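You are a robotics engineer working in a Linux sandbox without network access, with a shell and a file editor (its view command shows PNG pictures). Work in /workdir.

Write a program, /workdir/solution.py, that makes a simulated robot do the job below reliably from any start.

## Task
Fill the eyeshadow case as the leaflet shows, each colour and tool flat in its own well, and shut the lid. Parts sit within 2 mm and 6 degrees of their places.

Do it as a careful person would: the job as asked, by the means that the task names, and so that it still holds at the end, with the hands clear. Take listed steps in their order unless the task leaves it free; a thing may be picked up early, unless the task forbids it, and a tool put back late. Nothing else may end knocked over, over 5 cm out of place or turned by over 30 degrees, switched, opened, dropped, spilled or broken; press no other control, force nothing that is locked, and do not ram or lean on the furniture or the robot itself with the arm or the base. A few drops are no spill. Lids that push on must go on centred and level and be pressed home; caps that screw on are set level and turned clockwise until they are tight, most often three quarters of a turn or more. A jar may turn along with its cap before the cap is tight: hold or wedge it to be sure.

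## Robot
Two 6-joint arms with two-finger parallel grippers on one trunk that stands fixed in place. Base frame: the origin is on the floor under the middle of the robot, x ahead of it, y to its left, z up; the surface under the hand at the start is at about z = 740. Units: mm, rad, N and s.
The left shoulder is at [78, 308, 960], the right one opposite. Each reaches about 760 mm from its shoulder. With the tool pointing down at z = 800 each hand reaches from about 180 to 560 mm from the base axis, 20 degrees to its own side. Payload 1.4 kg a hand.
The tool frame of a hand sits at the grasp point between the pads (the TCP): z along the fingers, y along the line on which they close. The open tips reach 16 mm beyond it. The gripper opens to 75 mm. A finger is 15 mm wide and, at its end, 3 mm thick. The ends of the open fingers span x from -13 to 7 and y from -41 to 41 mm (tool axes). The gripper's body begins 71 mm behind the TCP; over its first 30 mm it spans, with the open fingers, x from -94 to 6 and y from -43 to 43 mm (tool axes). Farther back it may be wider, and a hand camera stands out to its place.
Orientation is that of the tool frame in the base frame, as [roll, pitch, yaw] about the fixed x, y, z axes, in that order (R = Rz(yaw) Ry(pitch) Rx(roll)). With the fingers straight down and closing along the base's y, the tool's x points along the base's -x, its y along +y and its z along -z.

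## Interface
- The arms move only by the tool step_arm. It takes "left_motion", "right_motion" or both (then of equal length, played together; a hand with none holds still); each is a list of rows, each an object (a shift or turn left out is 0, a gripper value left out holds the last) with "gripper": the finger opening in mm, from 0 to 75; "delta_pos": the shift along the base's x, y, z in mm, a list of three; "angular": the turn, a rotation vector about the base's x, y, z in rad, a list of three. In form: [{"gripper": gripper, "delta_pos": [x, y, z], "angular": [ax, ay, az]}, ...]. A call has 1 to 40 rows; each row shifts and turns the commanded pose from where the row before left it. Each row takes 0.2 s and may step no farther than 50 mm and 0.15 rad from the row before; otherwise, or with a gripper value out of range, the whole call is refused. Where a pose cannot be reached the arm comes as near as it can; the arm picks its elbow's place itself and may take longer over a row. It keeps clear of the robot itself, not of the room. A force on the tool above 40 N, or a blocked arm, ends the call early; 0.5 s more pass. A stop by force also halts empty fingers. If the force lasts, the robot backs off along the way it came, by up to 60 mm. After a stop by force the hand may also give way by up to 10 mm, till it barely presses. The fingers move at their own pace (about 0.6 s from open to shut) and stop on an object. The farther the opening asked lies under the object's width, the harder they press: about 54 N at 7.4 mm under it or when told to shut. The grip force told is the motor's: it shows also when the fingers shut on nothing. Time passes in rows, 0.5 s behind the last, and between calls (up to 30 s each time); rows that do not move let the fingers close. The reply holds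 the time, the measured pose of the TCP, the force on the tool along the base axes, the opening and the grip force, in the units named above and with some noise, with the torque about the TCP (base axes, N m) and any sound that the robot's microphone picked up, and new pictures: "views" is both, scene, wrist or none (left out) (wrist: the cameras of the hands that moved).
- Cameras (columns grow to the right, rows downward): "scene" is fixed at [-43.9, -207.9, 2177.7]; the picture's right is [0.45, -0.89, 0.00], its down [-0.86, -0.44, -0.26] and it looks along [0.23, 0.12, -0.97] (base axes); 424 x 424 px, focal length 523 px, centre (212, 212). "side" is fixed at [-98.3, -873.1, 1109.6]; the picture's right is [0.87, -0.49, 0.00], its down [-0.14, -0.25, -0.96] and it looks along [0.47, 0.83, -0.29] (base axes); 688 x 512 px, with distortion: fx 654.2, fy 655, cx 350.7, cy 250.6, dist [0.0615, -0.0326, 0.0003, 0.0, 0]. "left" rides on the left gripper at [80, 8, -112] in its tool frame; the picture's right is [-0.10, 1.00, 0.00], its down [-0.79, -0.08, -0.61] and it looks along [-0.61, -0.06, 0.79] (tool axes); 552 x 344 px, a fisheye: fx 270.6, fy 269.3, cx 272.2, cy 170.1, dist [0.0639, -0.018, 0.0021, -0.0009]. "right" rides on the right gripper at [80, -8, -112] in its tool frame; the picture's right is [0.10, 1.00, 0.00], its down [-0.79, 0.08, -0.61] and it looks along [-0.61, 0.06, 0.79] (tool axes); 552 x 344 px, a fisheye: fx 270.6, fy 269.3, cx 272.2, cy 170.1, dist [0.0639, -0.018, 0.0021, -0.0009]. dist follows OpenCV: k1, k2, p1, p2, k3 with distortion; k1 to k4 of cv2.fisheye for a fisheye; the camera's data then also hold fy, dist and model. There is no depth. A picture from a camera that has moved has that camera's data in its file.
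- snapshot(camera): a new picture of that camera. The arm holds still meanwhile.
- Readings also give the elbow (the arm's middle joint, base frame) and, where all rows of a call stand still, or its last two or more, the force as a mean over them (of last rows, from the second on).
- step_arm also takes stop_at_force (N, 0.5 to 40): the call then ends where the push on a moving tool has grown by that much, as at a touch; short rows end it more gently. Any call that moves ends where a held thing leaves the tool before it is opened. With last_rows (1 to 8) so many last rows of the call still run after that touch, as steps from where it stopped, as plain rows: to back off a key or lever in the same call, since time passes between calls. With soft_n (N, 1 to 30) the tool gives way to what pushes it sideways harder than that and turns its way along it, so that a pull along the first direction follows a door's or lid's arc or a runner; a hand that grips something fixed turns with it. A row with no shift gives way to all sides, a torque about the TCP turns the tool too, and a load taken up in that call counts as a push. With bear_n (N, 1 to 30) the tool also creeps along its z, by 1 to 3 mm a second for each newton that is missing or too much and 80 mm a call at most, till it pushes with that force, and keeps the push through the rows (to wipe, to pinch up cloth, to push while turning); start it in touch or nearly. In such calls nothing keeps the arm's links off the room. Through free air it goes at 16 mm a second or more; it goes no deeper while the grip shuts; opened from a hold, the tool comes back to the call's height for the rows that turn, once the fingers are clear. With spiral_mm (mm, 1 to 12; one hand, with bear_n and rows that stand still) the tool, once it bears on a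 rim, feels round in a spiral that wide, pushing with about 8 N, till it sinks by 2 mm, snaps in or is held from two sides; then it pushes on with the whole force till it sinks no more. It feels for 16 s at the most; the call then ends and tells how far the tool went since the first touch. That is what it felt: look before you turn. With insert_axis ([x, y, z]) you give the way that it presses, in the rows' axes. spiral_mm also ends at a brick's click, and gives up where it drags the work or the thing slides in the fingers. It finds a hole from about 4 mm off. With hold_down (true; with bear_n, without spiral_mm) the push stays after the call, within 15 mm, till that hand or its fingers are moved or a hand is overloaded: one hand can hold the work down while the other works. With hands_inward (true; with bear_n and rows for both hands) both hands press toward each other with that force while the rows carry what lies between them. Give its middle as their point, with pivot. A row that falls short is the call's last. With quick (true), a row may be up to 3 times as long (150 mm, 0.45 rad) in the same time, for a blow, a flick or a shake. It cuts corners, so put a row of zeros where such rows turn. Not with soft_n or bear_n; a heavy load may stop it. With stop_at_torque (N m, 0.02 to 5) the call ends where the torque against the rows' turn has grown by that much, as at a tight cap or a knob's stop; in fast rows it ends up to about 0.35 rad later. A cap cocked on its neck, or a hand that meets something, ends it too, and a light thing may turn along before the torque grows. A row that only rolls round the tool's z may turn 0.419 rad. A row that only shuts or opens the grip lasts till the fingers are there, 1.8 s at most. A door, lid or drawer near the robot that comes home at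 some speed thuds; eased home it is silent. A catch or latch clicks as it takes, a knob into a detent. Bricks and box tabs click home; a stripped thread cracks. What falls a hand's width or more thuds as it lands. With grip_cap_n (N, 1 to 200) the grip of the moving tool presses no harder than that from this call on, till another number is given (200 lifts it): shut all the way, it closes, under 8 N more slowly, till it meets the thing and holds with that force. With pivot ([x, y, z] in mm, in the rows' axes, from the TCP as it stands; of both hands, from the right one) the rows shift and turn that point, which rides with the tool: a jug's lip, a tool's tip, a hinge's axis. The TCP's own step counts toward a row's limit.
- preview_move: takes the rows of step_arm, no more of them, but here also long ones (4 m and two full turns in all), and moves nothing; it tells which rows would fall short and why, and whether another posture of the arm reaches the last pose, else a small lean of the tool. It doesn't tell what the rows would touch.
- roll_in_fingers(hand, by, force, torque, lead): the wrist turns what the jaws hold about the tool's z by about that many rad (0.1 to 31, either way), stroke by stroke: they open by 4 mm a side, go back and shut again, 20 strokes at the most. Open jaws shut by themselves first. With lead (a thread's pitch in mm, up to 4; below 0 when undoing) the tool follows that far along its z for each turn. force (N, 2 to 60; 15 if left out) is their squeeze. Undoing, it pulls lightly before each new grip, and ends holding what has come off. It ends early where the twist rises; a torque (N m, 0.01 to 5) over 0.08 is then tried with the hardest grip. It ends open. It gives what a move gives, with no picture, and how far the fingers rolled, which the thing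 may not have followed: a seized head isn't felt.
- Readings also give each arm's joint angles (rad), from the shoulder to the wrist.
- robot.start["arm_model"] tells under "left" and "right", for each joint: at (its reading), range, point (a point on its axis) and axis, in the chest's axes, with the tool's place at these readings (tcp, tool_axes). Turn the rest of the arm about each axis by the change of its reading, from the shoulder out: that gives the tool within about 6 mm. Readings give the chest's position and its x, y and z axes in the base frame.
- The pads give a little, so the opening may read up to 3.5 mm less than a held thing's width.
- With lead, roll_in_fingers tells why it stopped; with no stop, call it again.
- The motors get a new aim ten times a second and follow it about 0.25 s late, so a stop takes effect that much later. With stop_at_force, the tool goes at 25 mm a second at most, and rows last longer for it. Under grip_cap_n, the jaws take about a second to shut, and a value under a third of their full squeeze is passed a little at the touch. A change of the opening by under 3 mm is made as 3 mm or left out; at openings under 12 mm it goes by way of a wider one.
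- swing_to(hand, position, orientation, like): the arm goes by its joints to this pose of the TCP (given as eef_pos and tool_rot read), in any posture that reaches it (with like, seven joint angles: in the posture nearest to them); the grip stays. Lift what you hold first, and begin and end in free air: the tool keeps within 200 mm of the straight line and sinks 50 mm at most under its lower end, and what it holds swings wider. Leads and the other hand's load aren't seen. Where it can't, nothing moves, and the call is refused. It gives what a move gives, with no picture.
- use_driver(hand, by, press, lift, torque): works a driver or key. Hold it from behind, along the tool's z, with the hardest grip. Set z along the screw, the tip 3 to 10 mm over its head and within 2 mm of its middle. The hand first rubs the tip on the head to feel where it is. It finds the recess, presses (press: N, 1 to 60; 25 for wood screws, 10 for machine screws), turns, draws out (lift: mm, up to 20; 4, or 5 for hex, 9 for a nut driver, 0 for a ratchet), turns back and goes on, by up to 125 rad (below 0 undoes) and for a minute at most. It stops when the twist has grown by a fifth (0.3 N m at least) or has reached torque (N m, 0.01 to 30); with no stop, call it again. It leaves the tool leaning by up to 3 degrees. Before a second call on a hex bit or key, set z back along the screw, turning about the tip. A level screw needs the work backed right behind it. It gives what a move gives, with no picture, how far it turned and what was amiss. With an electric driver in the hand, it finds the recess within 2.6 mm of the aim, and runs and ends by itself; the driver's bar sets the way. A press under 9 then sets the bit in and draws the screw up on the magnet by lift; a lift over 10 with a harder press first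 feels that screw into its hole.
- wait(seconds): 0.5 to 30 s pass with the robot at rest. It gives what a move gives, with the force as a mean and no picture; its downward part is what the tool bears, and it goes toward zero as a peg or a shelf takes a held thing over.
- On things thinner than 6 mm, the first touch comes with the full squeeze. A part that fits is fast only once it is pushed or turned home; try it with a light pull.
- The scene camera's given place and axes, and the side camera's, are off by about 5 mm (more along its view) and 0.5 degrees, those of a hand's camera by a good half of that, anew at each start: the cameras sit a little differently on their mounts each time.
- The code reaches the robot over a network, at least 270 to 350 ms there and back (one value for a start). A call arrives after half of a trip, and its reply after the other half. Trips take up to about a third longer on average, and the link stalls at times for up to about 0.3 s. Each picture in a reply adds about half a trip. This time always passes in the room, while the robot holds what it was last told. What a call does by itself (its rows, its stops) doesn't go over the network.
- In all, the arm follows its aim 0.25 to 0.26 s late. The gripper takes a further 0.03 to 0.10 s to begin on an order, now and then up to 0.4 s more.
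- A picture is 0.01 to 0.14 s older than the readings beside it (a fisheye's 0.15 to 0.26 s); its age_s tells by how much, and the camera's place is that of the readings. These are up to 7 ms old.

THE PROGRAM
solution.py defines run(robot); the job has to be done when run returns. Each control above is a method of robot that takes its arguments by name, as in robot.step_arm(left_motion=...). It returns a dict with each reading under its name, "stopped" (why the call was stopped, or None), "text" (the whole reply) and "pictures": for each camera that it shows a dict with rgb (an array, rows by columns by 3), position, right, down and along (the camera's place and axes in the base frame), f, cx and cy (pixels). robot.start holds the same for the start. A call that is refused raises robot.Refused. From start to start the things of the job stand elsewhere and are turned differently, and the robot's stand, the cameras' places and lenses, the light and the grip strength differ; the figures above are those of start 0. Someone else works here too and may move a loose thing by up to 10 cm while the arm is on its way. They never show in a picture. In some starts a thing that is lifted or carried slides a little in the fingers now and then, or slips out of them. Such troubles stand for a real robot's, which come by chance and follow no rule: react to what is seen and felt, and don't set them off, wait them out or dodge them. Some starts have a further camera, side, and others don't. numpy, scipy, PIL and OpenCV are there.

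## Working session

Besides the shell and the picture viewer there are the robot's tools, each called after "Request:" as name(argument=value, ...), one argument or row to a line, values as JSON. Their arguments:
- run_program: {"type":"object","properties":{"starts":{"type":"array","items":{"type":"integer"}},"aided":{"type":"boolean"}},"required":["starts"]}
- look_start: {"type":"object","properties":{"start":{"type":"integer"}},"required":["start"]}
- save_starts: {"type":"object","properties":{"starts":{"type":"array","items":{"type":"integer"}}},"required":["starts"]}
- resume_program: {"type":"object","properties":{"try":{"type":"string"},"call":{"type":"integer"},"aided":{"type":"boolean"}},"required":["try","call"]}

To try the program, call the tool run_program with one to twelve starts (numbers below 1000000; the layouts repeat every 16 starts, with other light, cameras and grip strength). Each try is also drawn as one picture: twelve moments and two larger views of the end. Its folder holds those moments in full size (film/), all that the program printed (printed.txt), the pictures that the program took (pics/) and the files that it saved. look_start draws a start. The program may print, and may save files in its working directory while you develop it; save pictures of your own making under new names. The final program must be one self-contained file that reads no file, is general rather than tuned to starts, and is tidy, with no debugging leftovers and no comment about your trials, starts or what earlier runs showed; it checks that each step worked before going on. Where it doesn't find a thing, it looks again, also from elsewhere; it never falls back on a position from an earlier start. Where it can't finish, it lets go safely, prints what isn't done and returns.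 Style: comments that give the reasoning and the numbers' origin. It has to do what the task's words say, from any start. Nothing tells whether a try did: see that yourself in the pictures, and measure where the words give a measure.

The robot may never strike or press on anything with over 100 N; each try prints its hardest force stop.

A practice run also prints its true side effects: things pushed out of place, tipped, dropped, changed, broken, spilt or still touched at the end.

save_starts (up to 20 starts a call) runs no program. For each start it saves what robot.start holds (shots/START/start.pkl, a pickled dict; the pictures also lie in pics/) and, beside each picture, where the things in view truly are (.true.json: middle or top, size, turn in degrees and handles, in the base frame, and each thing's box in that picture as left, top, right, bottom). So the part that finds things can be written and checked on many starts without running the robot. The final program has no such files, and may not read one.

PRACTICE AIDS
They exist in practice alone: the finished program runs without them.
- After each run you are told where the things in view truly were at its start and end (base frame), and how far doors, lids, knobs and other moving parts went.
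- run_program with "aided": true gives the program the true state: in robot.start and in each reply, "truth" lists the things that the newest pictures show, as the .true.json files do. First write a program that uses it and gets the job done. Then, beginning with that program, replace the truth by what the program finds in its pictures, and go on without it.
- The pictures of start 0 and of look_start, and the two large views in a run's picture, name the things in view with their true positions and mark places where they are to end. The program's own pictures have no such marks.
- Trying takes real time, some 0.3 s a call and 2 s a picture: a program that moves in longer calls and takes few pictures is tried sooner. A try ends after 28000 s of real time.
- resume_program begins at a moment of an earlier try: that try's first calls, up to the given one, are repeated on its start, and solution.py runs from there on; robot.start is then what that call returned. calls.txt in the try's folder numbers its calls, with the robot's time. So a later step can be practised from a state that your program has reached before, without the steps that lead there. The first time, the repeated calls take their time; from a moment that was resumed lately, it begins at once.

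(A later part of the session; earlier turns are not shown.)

```bash
cd /workdir; awk '$1>=260 && $1<=400' runs/039_start139/log.txt | grep -v "   off" | cut -c1-220
```

```text
260 735 trim [ 0.56 -0.93 -0.15 -0.48 -0.05 -0.01  0.26  0.39  0.01] 0.95 3
260 735 held [ 2.79 -0.25 10.28] [-0.1  -0.02 -0.99] moved [-0.19 -0.19  0.01] [ 0.8  -0.29 -0.18] grow -0.05 0.96
262 739 trim [ 0.02 -0.02  0.01 -0.43 -0.02  0.01  0.42  0.79  0.03] 0.91 3
262 739 held [ 2.8  -0.21 10.26] [-0.1  -0.01 -0.99] moved [-0.08 -0.2   0.03] [ 0.57 -0.31 -0.13] grow -0.04 0.89
265 745 trim [-0.3   0.26  0.04  0.48  0.05  0.01 -0.29  0.52  0.01] 0.93 3
265 745 sits? white 1 1.25 [-0.36 -0.04  0.58] [ 2.62 -0.44] 0.63 0.90
265 745 DONE white
268 752 note ((purple 204 169 1 0 2.9) (yellow 182 231 1 0 2.9) (grey 297 239 -11 0 3.2))
268 752 found grey [297.13 239.35 -10.56] [-0. -0.  1.] -19.60 True 3.22
268 752 plan grey 10.79 (left (0 43) 3.37) False
268 752 plan grey 10.74 (left (0 43) 3.32) False
268 752 shove 3.64 [297.13 239.35 -10.56] [319.51 243.5   -6.08] [251.56 245.99  -6.08] [ 0.74 -0.03 -0.67] [ 0.67 -0.02  0.74] 30.68
270 787 shove sight ([-1.57  2.62 -0.  ] -0.52 0.94)
271 791   settle [ 1.07 -4.34  3.94] [-7.63  6.32 -2.89  4.24 -5.17  1.9 ] [  3.  24. -14.  -6.   9.   8.] [ 0.  1. -1. -1.  0.  0.]
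272 793   level [-1.21 -3.69 -1.67]
273 801 shoved [ 1.29 -1.13 -1.04]
276 809 note ((purple 201 171 1 0 4.2) (grey 236 241 -11 0 3.4))
278 814 note ((purple 203 173 1 0 1.3) (yellow 181 234 1 0 0.8))
280 819 note ((yellow 179 228 1 0 1.5) (grey 237 238 -11 1 4.4) (purple 202 168 1 0 3.8))
280 819 found grey [237.11 238.43 -10.56] [-0.01 -0.    1.  ] -19.60 True 4.35
280 819 plan grey 4.24 (left (0 27) 3.17) True
282 834 sight [237.11 238.43 -10.56] [ 3.47  2.33 -0.  ] [ 0.   -0.01  0.  ] 0.69 -0.53
283 839   settle [ 0.97 -3.36 -4.43] [ -7.63  -1.91 -15.61  23.91  -7.98  -3.54] [  3.  28.   8. -14.   7.   7.] [ 0.  1.  1. -1.  0.  0.]
283 839 touch [ 0.84 -3.39 -4.43]
283 839 sight [240.59 240.77 -10.56] [ 4.18 -0.26  0.  ] [-0.01 -0.03  0.  ] 0.67 -0.20
284 840 sight [244.76 240.5  -10.56] [ 2.68 -3.36  0.  ] [ 0.14  0.27 -0.01] 0.85 -0.34
284 840 round it [-6.02 -0.02 -4.11]
285 843   settle [-0.56 -1.07 -2.98] [ -1.99  27.47 -69.17  47.17  -0.2    1.35] [  7.  42. -57.  36.  10.  11.] [ 0.  0.  1. -1.  0.  0.]
285 843 round it [-1.04  0.61 -2.98]
286 844 TEXT (stopped in row 4 (left hand): the force on the tool passed its limit at 40 N (the readings are from after the stop); the commanded pose is now the measured one)
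286 844 STOPPED stopped in row 4 (left hand): the force on the tool passed its limit at 40 N (the readings are from after the stop); the commanded pose is now the measured one left [241.65 240.49  -1.13] [ 0.46 -0.03 -0.
290 855 note ((yellow 182 230 1 0 3.2) (grey 237 239 -3 60 4.0))
292 863 note ((purple 203 171 1 0 1.6) (yellow 180 232 1 0 3.1) (grey 239 242 -11 0 3.3))
294 869 note ((yellow 178 231 1 1 1.6) (purple 201 170 1 0 2.4) (grey 236 241 -11 0 3.1))
294 869 found grey [236.23 241.2  -10.71] [-0.01 -0.    1.  ] -19.60 True 3.06
294 869 plan grey 6.18 (left (0 27) 3.10) True
294 869 plan grey 6.18 (left (0 27) 3.10) True
296 883 sight [236.23 241.2  -10.71] [ 4.22 -0.04 -0.  ] [-0.07  0.06  0.  ] 0.71 -0.52
297 888   settle [-0.74  1.26 -3.97] [ 0.06 -9.26  4.27  0.14 -7.43 -1.28] [ 10.  21.  26. -39.   3.  10.] [ 0.  1.  1. -1.  0.  0.]
297 888 touch [-0.69  1.29 -3.97]
297 888 sight [240.45 241.16 -10.71] [ 3.64 -0.31  0.  ] [-0.06  0.04 -0.  ] 0.71 -0.23
298 889 sight [244.09 240.84 -10.71] [ 3.07 -4.77  0.  ] [ 0.19 -0.05  0.  ] 0.78 -0.12
298 889 round it [-7.64  6.09 -4.37]
299 892 TEXT (stopped in row 9 (left hand): the force on the tool passed its limit at 40 N (the readings are from after the stop); the commanded pose is now the measured one)
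299 892 STOPPED stopped in row 9 (left hand): the force on the tool passed its limit at 40 N (the readings are from after the stop); the commanded pose is now the measured one left [256.7  241.64  13.36] [ 0.52 -0.01 -0.
303 901 not still [-1.18  0.2  -1.  ]
304 903 note ((yellow 183 230 1 0 3.1) (purple 206 167 1 0 3.1))
306 912 note ((purple 206 168 1 0 1.9) (yellow 183 230 1 0 2.9))
308 920 note ((black 20 293 1 0 2.8) (purple 205 167 1 0 1.9) (yellow 182 228 1 0 3.0) (grey 236 235 -6 96 2.2))
310 927 note ((purple 204 169 1 0 1.7) (yellow 181 230 1 0 2.3) (grey 233 241 -6 94 2.9))
312 933 note ((yellow 182 231 1 0 2.8) (purple 205 169 1 0 2.5) (grey 237 246 -5 82 3.2))
314 941 note ((yellow 177 231 1 0 1.4) (purple 199 171 1 0 1.5) (grey 236 241 -11 0 4.6))
314 941 found grey [238.44 238.93 -12.51] [-0.  0.  1.] -19.60 True 4.03
314 941 plan grey 8.83 (left (0 27) 3.76) True
314 941 plan grey 8.83 (left (0 27) 3.76) True
316 957 sight [238.44 238.93 -12.51] [5.44 1.16 0.  ] [-0.1  -0.07  0.  ] 0.79 -0.32
317 962   settle [ 0.59 -1.45 -3.85] [ -1.86   4.63 -26.05  26.5    1.67  -2.04] [  7.  33.   2. -15.  13.   6.] [ 0.  1.  1. -1.  0.  0.]
317 962 touch [ 0.54 -1.47 -3.85]
317 962 sight [243.88 240.08 -12.51] [ 3.61 -0.31  0.  ] [-0.11 -0.08  0.  ] 0.79 -0.03
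318 963 gone None
318 963 round it [-3.02 -1.28 -2.55]
319 966 TEXT (stopped in row 9 (left hand): the force on the tool passed its limit at 40 N (the readings are from after the stop); the commanded pose is now the measured one)
319 966 STOPPED stopped in row 9 (left hand): the force on the tool passed its limit at 40 N (the readings are from after the stop); the commanded pose is now the measured one left [240.68 239.84  -8.66] [ 0.46 -0.02 -0.
323 976 not still [-0.74  0.08 -1.35]
324 977 note ((yellow 182 230 1 0 3.3) (grey 237 239 -4 64 4.0))
326 984 note ((yellow 177 227 1 0 1.6) (purple 200 168 1 0 3.9) (grey 236 238 -11 0 4.5))
328 991 note ((yellow 182 231 1 0 2.0) (purple 204 169 1 0 1.6) (grey 238 245 -3 52 3.6))
330 1000 note ((yellow 176 231 1 0 1.8) (purple 198 171 1 0 2.4) (grey 233 241 -11 0 3.4))
330 1000 found grey [233.34 240.95 -10.65] [-0.01 -0.    1.  ] -19.60 True 3.36
330 1000 plan grey 9.53 (left (0 27) 8.46) True
330 1000 plan grey 9.53 (left (0 27) 8.46) True
332 1010 not still [-0.81  0.08 -1.68]
333 1011 not still [ 3.84 -0.47  4.12]
334 1012 gone None
334 1012 note ((yellow 186 229 1 0 2.2) (purple 209 168 1 0 1.7) (grey 245 239 -11 0 4.2) (pearl 238 88 -5 83 4.6))
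336 1019 note ((yellow 182 230 1 0 3.5))
338 1026 note ((black 20 293 1 0 2.9) (yellow 182 228 1 0 2.6) (purple 205 167 1 0 1.9) (grey 236 235 -6 95 1.7) (champagne 379 150 -5 13 4.8))
340 1032 note ((purple 204 168 1 0 1.9) (yellow 181 230 1 0 1.9) (grey 233 241 -6 94 2.9))
343 1040 note ((yellow 182 231 1 0 2.6) (purple 205 169 1 0 1.5) (grey 237 247 -4 77 3.2))
345 1045 note ((yellow 180 232 1 0 1.5) (purple 202 171 1 0 2.1) (grey 238 242 -11 0 3.8))
345 1045 found grey [237.57 242.83 -10.13] [-0.06  0.03  1.  ] -19.60 False 3.42
345 1045 plan grey 5.86 (left (0 27) 4.79) True
345 1045 plan grey 5.86 (left (0 27) 4.79) True
347 1050 sight [237.57 242.83 -10.13] [ 2.48 -0.91 -0.07] [1.75 2.96 0.02] 0.85 -0.69
348 1054 TEXT (stopped in row 14 (left hand): the force on the tool passed its limit at 40 N (the readings are from after the stop); the commanded pose is now the measured one)
348 1054 STOPPED stopped in row 14 (left hand): the force on the tool passed its limit at 40 N (the readings are from after the stop); the commanded pose is now the measured one left [251.8  248.48  21.29] [ 0.48 -0.23 -
352 1065 not still [-2.28 -0.12 -2.26]
353 1066 note ((yellow 182 231 1 0 3.6) (grey 242 241 -11 0 3.6))
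355 1076 note ((purple 205 168 1 0 1.7) (yellow 182 230 1 0 3.6) (grey 242 241 -11 0 3.3))
355 1076 found grey [241.52 240.57 -10.53] [-0.  0.  1.] -19.60 True 3.29
355 1076 plan grey 8.33 (left (0 38) 1.27) False
355 1076 plan grey 8.33 (left (0 38) 1.27) False
357 1084 sight [241.52 240.57 -10.53] [-2.24  0.32 -0.  ] [-0.01  0.07 -0.  ] 0.73 -0.46
359 1091   settle [ 1.24 -2.58 -5.11] [ -4.83 -13.88   4.47  12.08  -3.33  -6.07] [  3.  28.  -5. -26.   8.   1.] [ 0.  1. -0. -1.  0.  0.]
359 1091 touch [ 1.13 -2.63 -5.11]
359 1091 sight [239.27 240.9  -10.53] [5.16 0.89 0.  ] [-0.01  0.01  0.  ] 0.77 -0.07
360 1092 blind
360 1092 round it [-4.59 -2.55  0.2 ]
361 1096   settle [-0.42 -1.87 -0.79] [-3.58 -0.98 -0.75  0.04 -1.96 -2.61] [  7.  27. -11. -20.  13.   7.] [ 0.  1. -0. -1.  0.  0.]
361 1096 round it [-1.15 -0.29  0.51]
362 1098 closed 25.50 37.40
363 1099 not felt False
365 1103 put down [107.   252.     1.65] [0. 0. 1.] 1.14
367 1109   settle [-0.09 -2.21 -1.82] [-6.42 -5.76  2.5   0.15 -4.48 -0.49] [  4.  25.  -9. -19.  10.  10.] [ 0.  1. -0. -1.  0.  0.]
370 1115 note ((green 83 183 2 0 2.3) (grey 105 251 1 0 3.0))
373 1120 note ((green 83 186 1 0 1.4) (yellow 177 231 1 0 2.4))
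375 1125 note ((blue 17 186 1 0 1.9) (yellow 180 230 1 0 1.5))
377 1135 note ((brown -82 174 1 0 2.6) (blue 16 188 1 0 1.2) (orange -87 269 1 0 2.9) (yellow 178 228 1 0 2.1) (teal -61 323 1 0 3.5) (green 83 185 1 0 1.7) (pink -30 241 6 98 3.5) (metal 103 244 6 88 3.3) (metal -70 252
379 1142 note ((blue 16 189 1 0 2.0) (yellow 174 232 1 0 2.5) (purple 196 171 1 0 2.5) (green 82 187 1 0 1.8) (black 16 294 1 0 2.4) (metal 307 142 7 97 4.1) (grey 100 254 1 0 2.9) (champagne 179 360 1 88 4.9) (metal 51 
381 1149 note ((blue 16 190 1 0 2.1) (yellow 175 234 1 0 2.4) (green 82 188 1 0 1.4) (grey 103 254 1 0 3.1))
381 1149 found grey [102.92 254.08   1.38] [ 0. -0.  1.] -7.60 True 3.06
381 1149 plan grey 1.08 (left (0 7) 0.07) True
383 1156 sight [102.92 254.08   1.38] [ 1.6 -2.1 -0. ] [-0.05  0.19 -0.  ] 0.71 -0.90
384 1160   settle [-0.39 -0.15 -3.52] [  0.33  -2.38 -10.05  14.     1.7   -1.06] [  4.  28.   7. -15.  12.   7.] [ 0.  1.  1. -1.  0.  0.]
384 1160 touch [-0.4  -0.14 -3.52]
384 1160 sight [104.52 251.98   1.38] [ 1.53 -0.18 -0.  ] [-0.07  0.17 -0.  ] 0.71 -0.74
385 1161 sight [106.05 251.8    1.38] [-0.52 -0.06 -0.  ] [-0.1  -0.08  0.01] 0.58 -0.62
385 1161 round it [-1.4   0.08 -4.45]
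386 1164   settle [-4.73 -0.02 -3.62] [  0.63  -1.88 -12.74  -0.78   1.78  -0.99] [ 6. 16. -3. -9. 14.  7.] [ 0.  1.  1. -1.  0.  0.]
386 1164 round it [-4.53  0.07 -3.62]
387 1167   settle [-0.27  0.12 -0.91] [ 0.37 -2.95  1.8  -1.18  0.47 -0.1 ] [  5.  13.  11. -10.  12.  11.] [ 0.  1.  1. -1.  0.  0.]
387 1167 round it [2.2  0.16 0.9 ]
388 1169 closed 25.50 37.40
389 1170 held [ 3.78 -0.19 12.24] [-0.17  0.01 -0.98] moved [ 1.69 -0.22  0.  ] [-0.35  3.12  0.01] grow -0.34 0.67
392 1177 trim [ 0.79  0.51  0.39  0.29  0.02  0.   -0.21  0.6   0.  ] 0.91 3
392 1177 held [ 3.62  0.21 11.32] [-0.12  0.01 -0.99] moved [0.29 0.03 0.92] [-2.1  -2.04  0.05] grow 0.63 0.86
392 1177 entry grey 0.92 5.14 [ 0.78 -0.62  0.  ] 13.00
393 1181   settle [-0.23  0.4   1.43] [-0.44  4.8  -3.26 -0.48 -3.58 -0.7 ] [  7.  21.  11. -16.  10.  10.] [ 0.  1.  1. -1.  0.  0.]
395 1184 trim [ 0.3  -1.21 -0.08  0.48  0.1   0.07  0.21  0.53  0.01] 0.93 3
395 1184 held [ 3.7   0.11 11.35] [-0.1   0.   -0.99] moved [ 0.    0.13 -0.02] [-0.86 -0.77  0.03] grow 0.56 0.93
398 1190 trim [-0.43  0.23 -0.11  1.17  0.17  0.07 -0.27  0.44  0.01] 0.89 3
398 1190 sits? grey 1 0.59 [0.6  0.14 0.38] [0.27 1.21] 0.99 1.00
398 1190 DONE grey
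```

```bash
cd /workdir; cat dev/p7_plan.py dev/p5_room.py
```

```text
# ---------------------------------------------------------------- choosing grips and places

STEEP = 0.45  # a pan's face is measured only if the cosine of the view on it is over this


def axes_from(y, z):
    return np.c_[np.cross(y, z), y, z]


class Grip:
    """A tool pose (p, R) that takes a thing at the pose `found`, and the thing's width and pose in the fingers."""

    def __init__(self, arm, shape, found, p, R, width, cost, kind):
        self.arm, self.shape, self.found, self.p, self.R = arm, shape, found, p, R
        self.width, self.cost, self.kind = width, cost, kind
        self.hold(*found, p, R)

    def hold(self, at, axes, p, R):
        self.at, self.axes = (at - p) @ R, R.T @ axes

    def tool(self, at, axes):
        """The tool's pose when the thing has this one."""
        R = axes @ self.axes.T
        return at - R @ self.at, R

    def in_sight(self, margin=0.0):
        """Whether the hand's camera can measure the thing in the fingers."""
        return self.shape.tool or unit(self.arm.mount()[0] - self.at) @ self.axes[:, 2] > STEEP + margin

    def thing(self):
        """The thing's pose now."""
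        p, R = self.arm.pose()
        return p + R @ self.at, R @ self.axes


def grounded(fit):
    """Whether a thing lies about level on firm ground, so that the fingertips can feel for its height."""
    return fit.tilt < 0.26 and fit.floor <= 0


def bite(fit, at, normal, R, width):
    """Where the tool, turned so, gets the most of a thing's side between its pads: the place, and a cost."""
    middle = at - normal * HEIGHT / 2
    down = unit(-UP + R[2, 1] * R[:, 1])
    points = np.concatenate([finger_points(width), finger_points(width + fit.shape.slack)]) @ R.T
    starts = middle - R @ [1, 0, TIP] + np.arange(-7, 7.1)[:, None] * np.cross(down, R[:, 1])
    X = starts[:, None] + points
    if grounded(fit):
        gap, limit = 0.5, ((X - at) @ normal + HEIGHT - fit.shape.bare).min(1) / -(down @ normal)
    else:
        gap, limit = 2, 2 if fit.flat else 4
    deepest = np.minimum((X[..., 2] - ground(X, 2) - gap).min(1) / -down[2], limit)
    places = starts + deepest[:, None] * down
    x, _, z = np.moveaxis((middle + np.arange(-4, 4.1)[:, None] * normal - places[:, None]) @ R, -1, 0)
    # How far points up the thing's side lie within the pad, whose rear edge slants by 48 degrees.
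    depth = np.minimum.reduce([TIP - z, 6.2 - x, 0.74 * (x + 4.3) + 0.67 * (TIP - z)])
    held = np.clip(0.4 + depth / 3, 0, 1).sum(1) - 0.01 * np.abs(x[:, 4] - 1)
    if fit.shape.tool and fit.floor != WELL_Z:
        held -= 2 * np.maximum(2.3 - depth[:, 4], 0)
    best = held.argmax()
    # The arm may be off by 5 mm and more, enough to put a finger on an edge of the board or the case.
    X = places[best] + points
    edgy = sum(((X[:, 2] - ground(X, grow) < -1) & (ground(X, grow) > ground(X, 2))).any()
               for grow in (4, 6, 8, 10)) * grounded(fit)
    return places[best], np.inf if held[best] < 1.8 else 0.4 * max(0, 7 - 1.5 * grounded(fit) - held[best]) ** 2 + edgy


def grips(room, arm, fit):
    """All ways for an arm to take a thing by two opposite sides."""
    shape = fit.shape
    if shape.tool:
        # A round handle can be taken with any lean about its axis.
        frames = [fit.R @ turn([lean, 0, 0]) for lean in rad([0, 9, -9, 17, -17, 24, -24, 30, -30, 36, -36])]
        sides = [(axes, way * axes[:, 1], HEIGHT, way) for axes in frames for way in (-1, 1)]
        pitches = [0, 12, 24, 35, -12, -24]
    else:
        spin = arm.bearing(fit.p) - np.arctan2(fit.R[1, 0], fit.R[0, 0]) if shape.round and fit.flat else 0.0
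        count = 24 if shape.round else 4
        sides = [(fit.R, fit.R @ heading(spin + 2 * np.pi * k / count), 2 * shape.half[k % 2], 0 if shape.round else k)
                 for k in range(count)]
        pitches = ([0, 7, 14, 21, 27, 33, 38, 43, 47, 50, -10, -20, -30, -38] if fit.tilt < 0.26
                   else np.arange(-140, 141, 10))
    for axes, y, width, kind in sides:
        at = fit.p + (axes[:, 2] - fit.R[:, 2]) * HEIGHT / 2
        for pitch in pitches:
            R = axes_from(y, turn(-y * rad(pitch)) @ -axes[:, 2])
            nearest = at - R[:, 2] * TIP - 8 * heading(arm.bearing(at))
            if R[2, 2] > -0.5 or abs(y[2]) > 0.6 or arm.effort(nearest, R) == np.inf:
                continue
            p, cost = bite(fit, at, axes[:, 2], R, width)
            cost += arm.effort(p, R)
            if cost < np.inf:
                cost += room.crowding(p, R, width + shape.slack, fit.p, low=True)
            if cost < np.inf:
                yield Grip(arm, shape, (at, axes), p, R, width, cost, (kind, pitch))


def lowest(shape, at, axes, z):
    """The place `at`, raised or lowered till the thing's lowest point is at height z."""
    return at + UP * (z - shape.hull(at, axes)[:, 2].min())


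class Entry:
    """A way into a well, which leaves a thing only 0.9 mm of play: less than the arm's scatter.

    So the thing comes down tilted by `slope` and some mm short, where its low edge cannot miss the well, and is
    then drawn `ahead` till that edge meets the wall. Let go there, it drops in. All is relative to the case.
    """

    def __init__(self, grip, name, level, slope, walls):
        self.axes, self.walls, self.ahead = turn(np.cross(UP, slope)) @ level, np.array(walls), unit(sum(walls))
        self.at = lowest(grip.shape, WELL[name] + HEIGHT * self.axes[:, 2], self.axes, 0.0)
        self.suit(grip)
        # The pads' rubber does not slide on the case, so the fingertips should stay clear of it.
        self.cost = 0.6 * max(0, 5.2 - self.headroom) ** 2 + 4 * np.linalg.norm(slope) if self.headroom > 2 else np.inf

    def suit(self, grip):
        """The edge dips till the fingertips meet the case, or the thing's underside the rim."""
        p, R = grip.tool(self.at, self.axes)
        self.headroom = (p + finger_points(grip.width) @ R.T)[:, 2].min()
        self.dip = min(self.headroom, 3.5)

    def pose(self, short=0.0):
        return case.pose(self.at - short * self.ahead - self.dip * UP, self.axes)


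SHORT = 4.2


def entries(room, grip, name):
    """Ways to bring a held thing into its well, best first."""
    shape, arm, seat, found = grip.shape, grip.arm, case.seat(name)[0], []
    closing = grip.axes[1]
    if shape.round:
        outward = arm.bearing(seat) - np.arctan2(case.R[1, 0], case.R[0, 0])
        ways = [(turn(UP * (spin + np.pi / 2 - np.arctan2(closing[1], closing[0]))),
                 [rad(a) * heading(spin) * way for a in (13, 16, 19)], [heading(spin) * way])
                for spin in outward + rad([0, -20, 20, -45, 45, -70, 70, -90, 90]) for way in (-1, 1)]
    elif shape.tool:
        ways = [(SEATED, [-rad(a) * SEATED[:, 0] for a in (7, 9, 11, 13, 15)], [-SEATED[:, 0]])]
    else:
        # A corner goes first. The drop from finger to finger is the smaller one, as it lowers a fingertip.
        drops = [np.where(np.abs(closing[:2]) > 0.7, 3.0, drop) / (2 * shape.half) for drop in (4.5, 6.0, 7.5)]
        ways = [(level, [level[:, :2] @ (drop * (a, b)) for drop in drops], [a * level[:, 0], b * level[:, 1]])
                for level in (SEATED, SEATED.T) for a in (-1, 1) for b in (-1, 1)]
    for level, slopes, walls in ways:
        entry = min((Entry(grip, name, level, slope, walls) for slope in slopes), key=lambda e: e.cost)
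        entry.cost += arm.effort(*grip.tool(*entry.pose())) if entry.cost < np.inf else 0
        found.append(entry)
    best = np.inf
    for entry in sorted(found, key=lambda e: e.cost):
        entry.cost += np.inf if entry.cost >= best else max(
            room.crowding(*grip.tool(*entry.pose(short)), grip.width + slack, seat, low=True)
            for short, slack in ((SHORT, 0), (0, 10)))
        best = min(best, entry.cost)
    return sorted((e for e in found if e.cost < np.inf), key=lambda e: e.cost)


def resting_places(room, arms, goal, fit):
    """Free spots on the board for a thing, and their cost by how well one arm reaches both them and the goal."""
    x, y = np.meshgrid(np.arange(-82, 171, 21.0), np.arange(-315, 316, 21.0))
    X = np.stack([x.ravel(), y.ravel(), np.full(x.size, BOARD_Z + HEIGHT)], 1)
    size = fit.shape.half[0] if fit.shape.round else np.linalg.norm(fit.shape.half)
    gap = np.minimum.reduce([room.gap(X, fit.p), case.distance(X), 10 - outside(X, *BOARD)]) - size
    far = np.min([np.maximum(np.linalg.norm((X - a.base())[:, :2], axis=1), np.linalg.norm((goal - a.base())[:2]))
                  for a in arms], 0)
    # Up to some 470 mm from its swivel an arm works with the fingers upright.
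    cost = (np.maximum(far - 470, 0) / 70) ** 2 + np.linalg.norm(X - fit.p, axis=1) / 300
    cost += 3 * np.maximum(0, 1 - gap / 35) ** 2
    return X[gap > 12], cost[gap > 12]


def landings(fit):
    """The tilts of a thing's seen side at which it may be let go, each with a cost.

    Up to 45 degrees it falls flat. A pan that lies face down cannot be turned that far in one go, since the hand
    only swings through some 90 degrees over the board; it is first stood on its rim, where it has 18 degrees' grace.
    So is, at need, a pan that stands where the hand has no room to lean.
    """
    back = fit.name == "metal"
    flat = [(180 * back + tilt, (tilt / 20) ** 2)
            for tilt in ([0] if fit.flat and not back else [0, 15, -15, 30, -30, 45, -45])]
    extra = 5 if back and fit.tilt < 1.3 else 14
    upright = [(way * tilt, extra + ((tilt - 90) / 7) ** 2) for way in (-1, 1) for tilt in (80, 85, 90)]
    return flat + upright * int(back or fit.tilt > 0.9)


def lay_downs(room, grip, spots, tilts, most=4):
    """Ways to set a held thing down on the board with one of these tilts, best first: (cost, its place, its axes).

    Of the free spots the best four are tried, or up to `most` if those won't do.
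    """
    arm, shape, found = grip.arm, grip.shape, []
    places, costs = spots
    reach = np.linalg.norm((places - arm.base())[:, :2], axis=1)
    normal = grip.axes[:, 2]
    for tilt, extra in tilts:
        # The thing's normal lies in the plane of the pads; the tool's pitch sets its tilt.
        pitch = wrap(np.arctan2(-normal[0], -normal[2]) + rad(tilt))
        if not rad(-48) < pitch < rad(54):
            continue
        middle = 380 + 160 * np.sin(pitch)
        for tried, k in enumerate(np.argsort(costs + (np.maximum(np.abs(reach - middle) - 100, 0) / 50) ** 2)[:most]):
            if tried >= 4 and any(f[0] < np.inf for f in found):
                break
            for yaw in arm.bearing(places[k]) + rad([0, -45, 45, -90, 90]):
                axes = tool_axes(yaw, pitch) @ grip.axes
                at = lowest(shape, places[k], axes, BOARD_Z)
                p, R = grip.tool(at, axes)
                drop = max(0, BOARD_Z + 0.5 - (p + finger_points(grip.width) @ R.T)[:, 2].min())
                cost = costs[k] + 0.5 * arm.effort(p, R) + 0.3 * drop + extra
                # A tool should point as its well does: the wrist's range does not allow for turning it end for end.
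                cost += 3 * shape.tool * (1 - axes[:, 0] @ case.R @ SEATED[:, 0])
                if cost < min(f[0] for f in found + [(np.inf,)]):
                    cost += room.crowding(p + drop * UP, R, grip.width + 12, at, low=True)
                    found.append((cost, at + drop * UP, axes))
    return sorted((f for f in found if f[0] < np.inf), key=lambda f: f[0])


def shoves(room, arm, fit):
    """Ways to push a flat thing that lies too far off for a grip: (cost, the tool's places at both ends, its axes).

    A push is worth as much as it eases the grip. The farthest things can only be pushed aslant, from their side.
    """
    size, lengths = np.linalg.norm(fit.shape.corners, axis=1).max(), np.arange(0, 81, 5.0)
    # The edges of the shut fingers over their last 30 mm.
    edges = np.array([[x, side * (2.8 + 0.155 * up), TIP - up]
                      for up in range(30) for x in (6.2, -4.3 - 0.74 * up) for side in (-1, 1)])

    def free(start, way):
        """The lengths by which it can slide from there."""
        X = start + lengths[1:, None] * way
        # What it nearly touches already may stay that near; fingers need room beside it in the end.
        clear = (ground(X, size) <= fit.floor) & (ground(X) >= fit.floor) & (X[:, 0] > min(fit.p[0] - 1, BOARD[0, 0]))
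        clear &= room.gap(X, fit.p) > min(size + 6, room.gap(fit.p[None], fit.p)[0] - 1)
        return lengths[:np.argmin(np.r_[clear, False]) + 1]

    def trouble(shift):
        """The best grip's cost there. If there is none, how far off it is, and less if a next push can draw it in."""
        moved, others = copy.copy(fit), copy.copy(room)
        moved.p, others.loose = fit.p + shift, [f for f in room.loose if np.linalg.norm(f.p - fit.p) > 14]
        remote = np.linalg.norm((moved.p - arm.base())[:2]) - 0.7 * free(moved.p, -heading(arm.bearing(moved.p)))[-1]
        return min([grip.cost for grip in grips(others, arm, moved)] + [14]) + max(0, remote - 600) / 10

    bearing, now = arm.bearing(fit.p), trouble(np.zeros(3))
    for way in map(heading, bearing + np.pi + rad([0, -22, 22, -45, 45, -60, 60, -72, 72, -82, 82, -90, 90])):
        aside, starts = np.cross(UP, way), []
        for pitch in rad([20, 30, 38, 44, 48, 51, 53, 55, 57, 58.5]):
            # A flat face of the fingers, their front or a back, stands square to the push.
            z = tool_axes(bearing, pitch)[:, 2]
            face = unit(way - UP * (way @ z) / z[2])
            for R in (axes_from(y, z) for y in (face, -face, np.cross(z, face))):
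                # Of that face only the strip below the thing's top can push. Its middle has to meet the thing, or
                # rather a point nearer to the hand, lest the thing get away round the tips.
                X = edges @ R.T
                X = X[X[:, 2] < X[:, 2].min() + HEIGHT]
                strip = (X @ aside)[X @ way > (X @ way).max() - 1.5]
                offset = (strip.min() + strip.max()) / 2 - 2 * z @ aside
                # If the reach is short, a face that overhangs may come down on the thing's far edge and drag it.
                for gap in (6, 1, -4, -9, -13, -17) if face[2] < -0.7 else (6,):
                    p = fit.p - way * (size + gap + (X @ way).max()) - aside * offset
                    p[2] = fit.floor - X[:, 2].min()
                    cost = arm.effort(p, R) + 0.2 * max(0, 16 - np.ptp(strip)) + 0.25 * (6 - gap)
                    starts += [(cost, p, R, gap)] * int(cost < np.inf and tip_height(p, R, 0) > -0.5)
        gains = [(trouble(length * way) - now + 0.015 * length, length) for length in free(fit.p, way)[:1:-2] if starts]
        for gain, length in sorted(gains)[:2]:
            for cost, p, R, gap in starts if gain < -1 else ():
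                # The rubbing finger ends some 7 mm behind its aim.
                end = p + (length + gap + 7) * way
                if tip_height(end, R, 0) > -0.5:
                    crowding = max(room.crowding(at, R, 0, fit.p, low=True) for at in np.linspace(p, end, 4))
                    yield gain + cost + crowding + 0.3 * arm.effort(end, R), p, end, R


def tip_height(p, R, width):
    """How far the fingers are from the ground under them."""
    X = p + finger_points(width) @ R.T
    return (X[:, 2] - ground(X)).min()


STRADDLE = 60.0  # the opening round the lid's side, which is 8 mm deep with its skirt


def straddle(arm, angle, radius, ahead):
    """A tool pose with a finger on either face of the lid, coming in over the lid's side edge.

    The fingers point inward, `ahead`, and the more down the lower the lid is, so that the hand stays off the board.
    They roll only three quarters as far as the lid turns, which keeps the wrist within its range.
    """
    share = angle / LID_OPEN
    z = unit([ahead + 0.2 * share, -arm.side, 0.55 * share - 0.95])
    rolled = np.pi / 2 + 0.75 * (angle - np.pi / 2)
    across_lid = arm.side * np.array([np.sin(rolled), 0, np.cos(rolled)])
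    R = axes_from(unit(np.cross(np.cross(z, across_lid), z)), z)
    # Both tips are 18 mm or more inside the edge, and the lid's plane runs midway between the fingers' ends.
    inset = 18 + abs(R[1, 1]) * STRADDLE / 2
    p = HINGE + radius * np.array([-np.cos(angle), 0, np.sin(angle)]) + [0, arm.side * (CASE[1] - inset / 2), 0]
    return case.pose(p + z * (inset / 2 / abs(z[1]) - TIP), R)


def sweep(arm):
    """The cost and the poses of a swing of the lid till it leans forward. A far lid is taken nearer to its hinge."""
    ways = [[straddle(arm, angle, radius, ahead) for angle in np.linspace(LID_OPEN, rad(end), 11)]
            for radius, ahead, end in ((120, 0.4, 54), (120, 0.7, 52), (105, 0.7, 48))]
    costs = [max(arm.effort(*pose) for pose in way) + 0.1 * k for k, way in enumerate(ways)]
    return min(zip(costs, ways), key=lambda pair: pair[0])


# ---------------------------------------------------------------- what the hands must keep off

TIP = 17.1  # where the fingers touch: 1 mm beyond their given length
HINGE, LID_OPEN = np.array([83.0, 0, 4.0]), rad(150)  # the lid is 160 mm long and leans back against its stop


def finger_points(width):
    """Points on the fingers, in the tool frame: the tips, the slanting rear edge, the front edge and the back.

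    They follow the outline that the hand's own camera shows.
    """
    one = [[x, y, TIP] for x in (6.2, 1, -4.3) for y in (0, 2.8)]
    one += [[-9, 0, 10], [-14, 0, 4], [-14, 4.5, 4], [-29, 0, -13], [-29, 7.5, -13], [-54, 2, -40], [-54, 19, -40]]
    one += [[6.2, 0, 11], [6.2, 0, 6], [6.2, 4.5, 6], [6.2, 0, -1], [6.3, 0, -13]]
    one += [[6.3, 7.5, -13], [6.4, 14, -30], [6.5, 21, -45]]
    return np.concatenate([(np.array(one) + [0, width / 2, 0]) * [1, side, 1] for side in (-1, 1)])


def body_points(width):
    """Points on the gripper's body, its motor and the camera on its stalk, by the robot's given sizes."""
    half = max(43, width / 2 + 28)
    points = [[x, y, z] for x in (8, -43, -94) for y in (-half, 0, half) for z in (-65, -100)]
    points += [[-44 + x, y, z] for x, y in ((45, 0), (-45, 0), (0, 45), (0, -45)) for z in (-150, -210)]
    return np.array(points + [[80 + x, y, -112 + z] for x, z in ((-16, 10), (10, 18), (20, -8)) for y in (-22, 22)])


HAND = np.concatenate([finger_points(50), body_points(50)])


class Room:
    """The fixed things round the case, and the loose ones as last seen."""

    def __init__(self, leaflet, bases):
        self.leaflet, self.bases = leaflet, np.array(bases)
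        self.loose, self.filled = [], []
        self.lid_open = True

    def stand(self, X):
        """Distance of points from the arms' swivels, and from the plate 63 mm under these that juts 110 mm ahead."""
        ahead = (X - self.bases[0]) @ np.cross(unit(self.bases[0] - self.bases[1]), UP)
        swivels = [np.linalg.norm((X - base)[..., :2], axis=-1) - 72 for base in self.bases]
        return np.minimum.reduce([np.maximum(ahead - 110, X[..., 2] - self.bases[0, 2] + 63), *swivels])

    def fixed(self, X):
        """Distance of points from leaflet, tool rests, tray, lid and the robot itself, each as a simple block."""
        x, y, z = np.moveaxis(X, -1, 0)
        u, v, w = np.moveaxis((X - self.leaflet[0] - UP * TABLE_Z) @ turn([0, 0, self.leaflet[1]]), -1, 0)
        parts = [np.maximum.reduce([w * np.cos(LEAN) - u * np.sin(LEAN), np.abs(v) - LEAFLET[0] / 2, w - LEAFLET[1]]),
                 np.maximum.reduce([outside(X, *RESTS), 14 - np.abs(y - RESTS[:, 1].mean()), z - 1]),
                 np.maximum.reduce([y + 368, 85 - x, z - 25]), self.stand(X)]
        if self.lid_open:
            X = case.local(X)
            above = (X - HINGE) @ [-np.sin(LID_OPEN), 0, -np.cos(LID_OPEN)]
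            parts.append(np.maximum(outside(X, np.array([HINGE[0], -CASE[1]]), np.array([232, CASE[1]])), above - 3))
        return np.minimum.reduce(parts)

    def gap(self, X, but=None):
        """Distance of points from everything but the ground and the thing at the place `but`."""
        gap = self.fixed(X)
        middle = X.reshape(-1, 3).mean(0)
        span = np.linalg.norm(X - middle, axis=-1).max()
        things = [(f.shape, f.p, f.R) for f in self.loose] + [(SHAPE[name], *case.seat(name)) for name in self.filled]
        for shape, p, R in things:
            if np.linalg.norm(p - middle) < span + 45 and (but is None or np.linalg.norm(p - but) > 14):
                gap = np.minimum(gap, shape.distance(X, p, R))
        return gap

    def crowding(self, p, R, width, but=None, low=False):
        """A cost for how near a hand comes to things, infinite at a touch. If `low`, the tips may meet the ground."""
        fingers, body = (p + points @ R.T for points in (finger_points(width), body_points(width)))
        X = np.concatenate([fingers, body])
        exempt = np.r_[np.full(len(fingers), 99.0 * low), np.zeros(len(body))]
        gap = np.minimum(self.gap(X, but), X[:, 2] - ground(X, 3) + exempt)
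        tight = min(gap[:len(fingers)].min() + 2, gap[len(fingers):].min() - 2)
        return np.inf if tight < 0 else 6 * max(0, 1 - tight / 9) ** 2
```

```bash
cd /workdir; ls runs/039_start139 runs/039_start139/film; sed -n '283,288p;297,300p' runs/039_start139/calls.txt | cut -c1-600; grep -c STOPPED runs/0*/log.txt | grep -v ":0"; cat dev/sv.py; python3 dev/sv.py 039_start139 282 284 290 296 298 347 n=3
```

```text
runs/039_start139:
calls.txt
film
film.png
log.txt
pics
printed.txt
rec.pkl
solution.py

runs/039_start139/film:
00_0s.png
01_44s.png
02_117s.png
03_225s.png
04_313s.png
05_492s.png
06_680s.png
07_1037s.png
08_1218s.png
09_1500s.png
10_1758s.png
11_2077s.png
283 838.8 s step_arm
284 839.9 s step_arm
285 842.7 s step_arm
286 844.2 s step_arm
287 846.9 s step_arm
288 852.4 s step_arm
297 887.9 s step_arm
298 888.9 s step_arm
299 891.9 s step_arm
300 894.5 s step_arm
runs/008_start0/log.txt:1
runs/010_start0/log.txt:47
runs/010_start12/log.txt:13
runs/010_start6/log.txt:44
runs/012_start5/log.txt:1
runs/016_start23/log.txt:1
runs/016_start32/log.txt:4
runs/017_start51/log.txt:2
runs/017_start52/log.txt:41
runs/017_start61/log.txt:1
runs/020_start84/log.txt:1
runs/024_start103/log.txt:2
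runs/038_start119/log.txt:2
runs/039_start139/log.txt:4
from lib import *
# sv.py run_start calls... [z=zoom] [c=x0,y0,x1,y1] [p=x,y,z marker]
run=sys.argv[1]; r,get,calls=loadrun(run); o=dict(a.split('=') for a in sys.argv[2:] if '=' in a); z=float(o.get('z',1)); x0,y0,x1,y1=map(int,o.get('c','0,0,552,344').split(',')); ims=[]
for c in [int(a) for a in sys.argv[2:] if '=' not in a]:
    c=min(k for k in calls if k>=c); a,v=get(c,False); im=gam(v.rgb,z)
    if 'p' in o: dots(im,v.pixel(np.array(list(map(float,o['p'].split(','))))+ROUND.edge[::2,0]),z)
    im=im[int(y0*z):int(y1*z),int(x0*z):int(x1*z)].copy(); cv2.putText(im,str(c),(4,14),0,.5,(255,0,0)); ims.append(im)
n=int(o.get('n',2)); ims+=[ims[0]*0]*(-len(ims)%n)
cv2.imwrite('/workdir/v/a.png',np.vstack([np.hstack(ims[k:k+n]) for k in range(0,len(ims),n)])[...,::-1])
```

View /workdir/v/a.png

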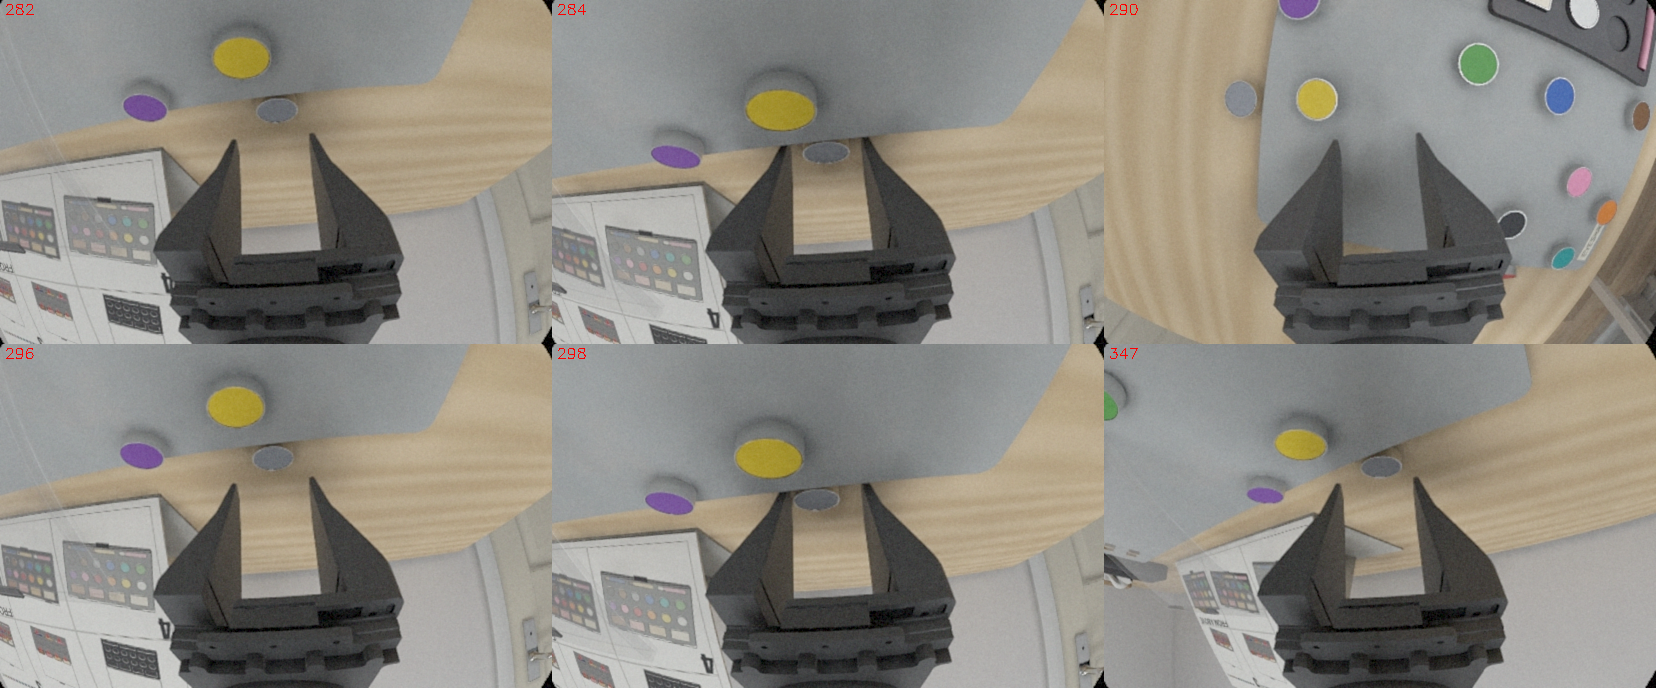

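```bash
cd /workdir; grep -h STOPPED runs/0[12]*/log.txt runs/038*/log.txt | grep "force" | sed 's/the force on.*measured one//' | cut -c1-200 | head -20; awk '$1>=732 && $1<=760' runs/039_start138/log.txt | cut -c1-250
```

```text
60 174 STOPPED stopped in row 5 (left hand):  left [ -1.2  133.75  85.93] [ 0.39 -0.71 -0.59] [ 25.   0. 159. -26.  62. -72.]
734 2076 trim [-0.2  -0.05 -0.    0.03  0.03  0.02  0.2   0.41 -0.01] 0.94 3
734 2076 sits? pink 1 0.34 [ 0.47 -0.1   0.27] [-0.01  0.71] 0.97 0.96
734 2076 DONE pink
737 2086 note ()
739 2094 note ((purple 256 313 -11 0 2.3))
739 2094 found purple [256.29 313.47 -10.54] [-0. -0.  1.] -19.60 True 2.30
739 2094 plan purple inf None False
739 2094 plan purple inf None False
739 2094 shove 5.16 [256.29 313.47 -10.54] [248.44 288.62  -6.66] [255.86 341.1   -6.66] [ 0.77 -0.11 -0.63] [ 0.62 -0.09  0.78] 4.74
741 2105 shove sight ([ 1.67  0.73 -0.  ] -0.29 0.77)
742 2109   settle [-0.89 -2.78 -5.01] [ -5.1  -35.    60.42 -37.94  -5.1   -3.03] [  3. -14.  51. -28.   7.   5.] [ 0.  1. -1.  0.  0.  0.]
743 2114 shoved [-1.72 -5.43 -9.18]
746 2122 note ((purple 267 340 -11 0 1.8))
748 2127 note ((purple 269 341 -11 0 2.0))
751 2132 note ((purple 267 340 -11 0 1.7) (pearl 281 263 9 93 3.1))
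751 2132 found purple [266.91 340.02 -10.57] [-0. -0.  1.] -19.60 True 1.69
751 2132 plan purple inf None False
751 2132 plan purple inf None False
751 2132 shove 11.64 [266.91 340.02 -10.57] [261.02 314.79  -7.5 ] [264.39 347.62  -7.5 ] [ 0.81 -0.08 -0.57] [ 0.57 -0.06  0.82] 4.76
753 2145 not still [-1.23  0.27 -2.46]
754 2146 shove sight ([ 5.59 -0.1  -0.  ] -0.70 0.75)
754 2146 FAILED purple no hand can take the purple
756 2154 note ((teal 70 206 1 0 1.6) (green -34 228 1 0 3.4))
758 2161 note ((teal 70 206 1 0 2.7) (black -59 285 6 90 1.7) (green -36 228 1 0 3.7))
760 2166 note ((teal 70 206 1 0 1.5) (black -59 284 6 90 1.8) (blue -61 219 1 0 3.3) (green -35 227 1 0 3.5))
760 2166 found green [-35.14 227.27   1.45] [-0.  0.  1.] -7.60 True 3.48
760 2166 plan green 1.33 (left (0 7) 0.08) True
```

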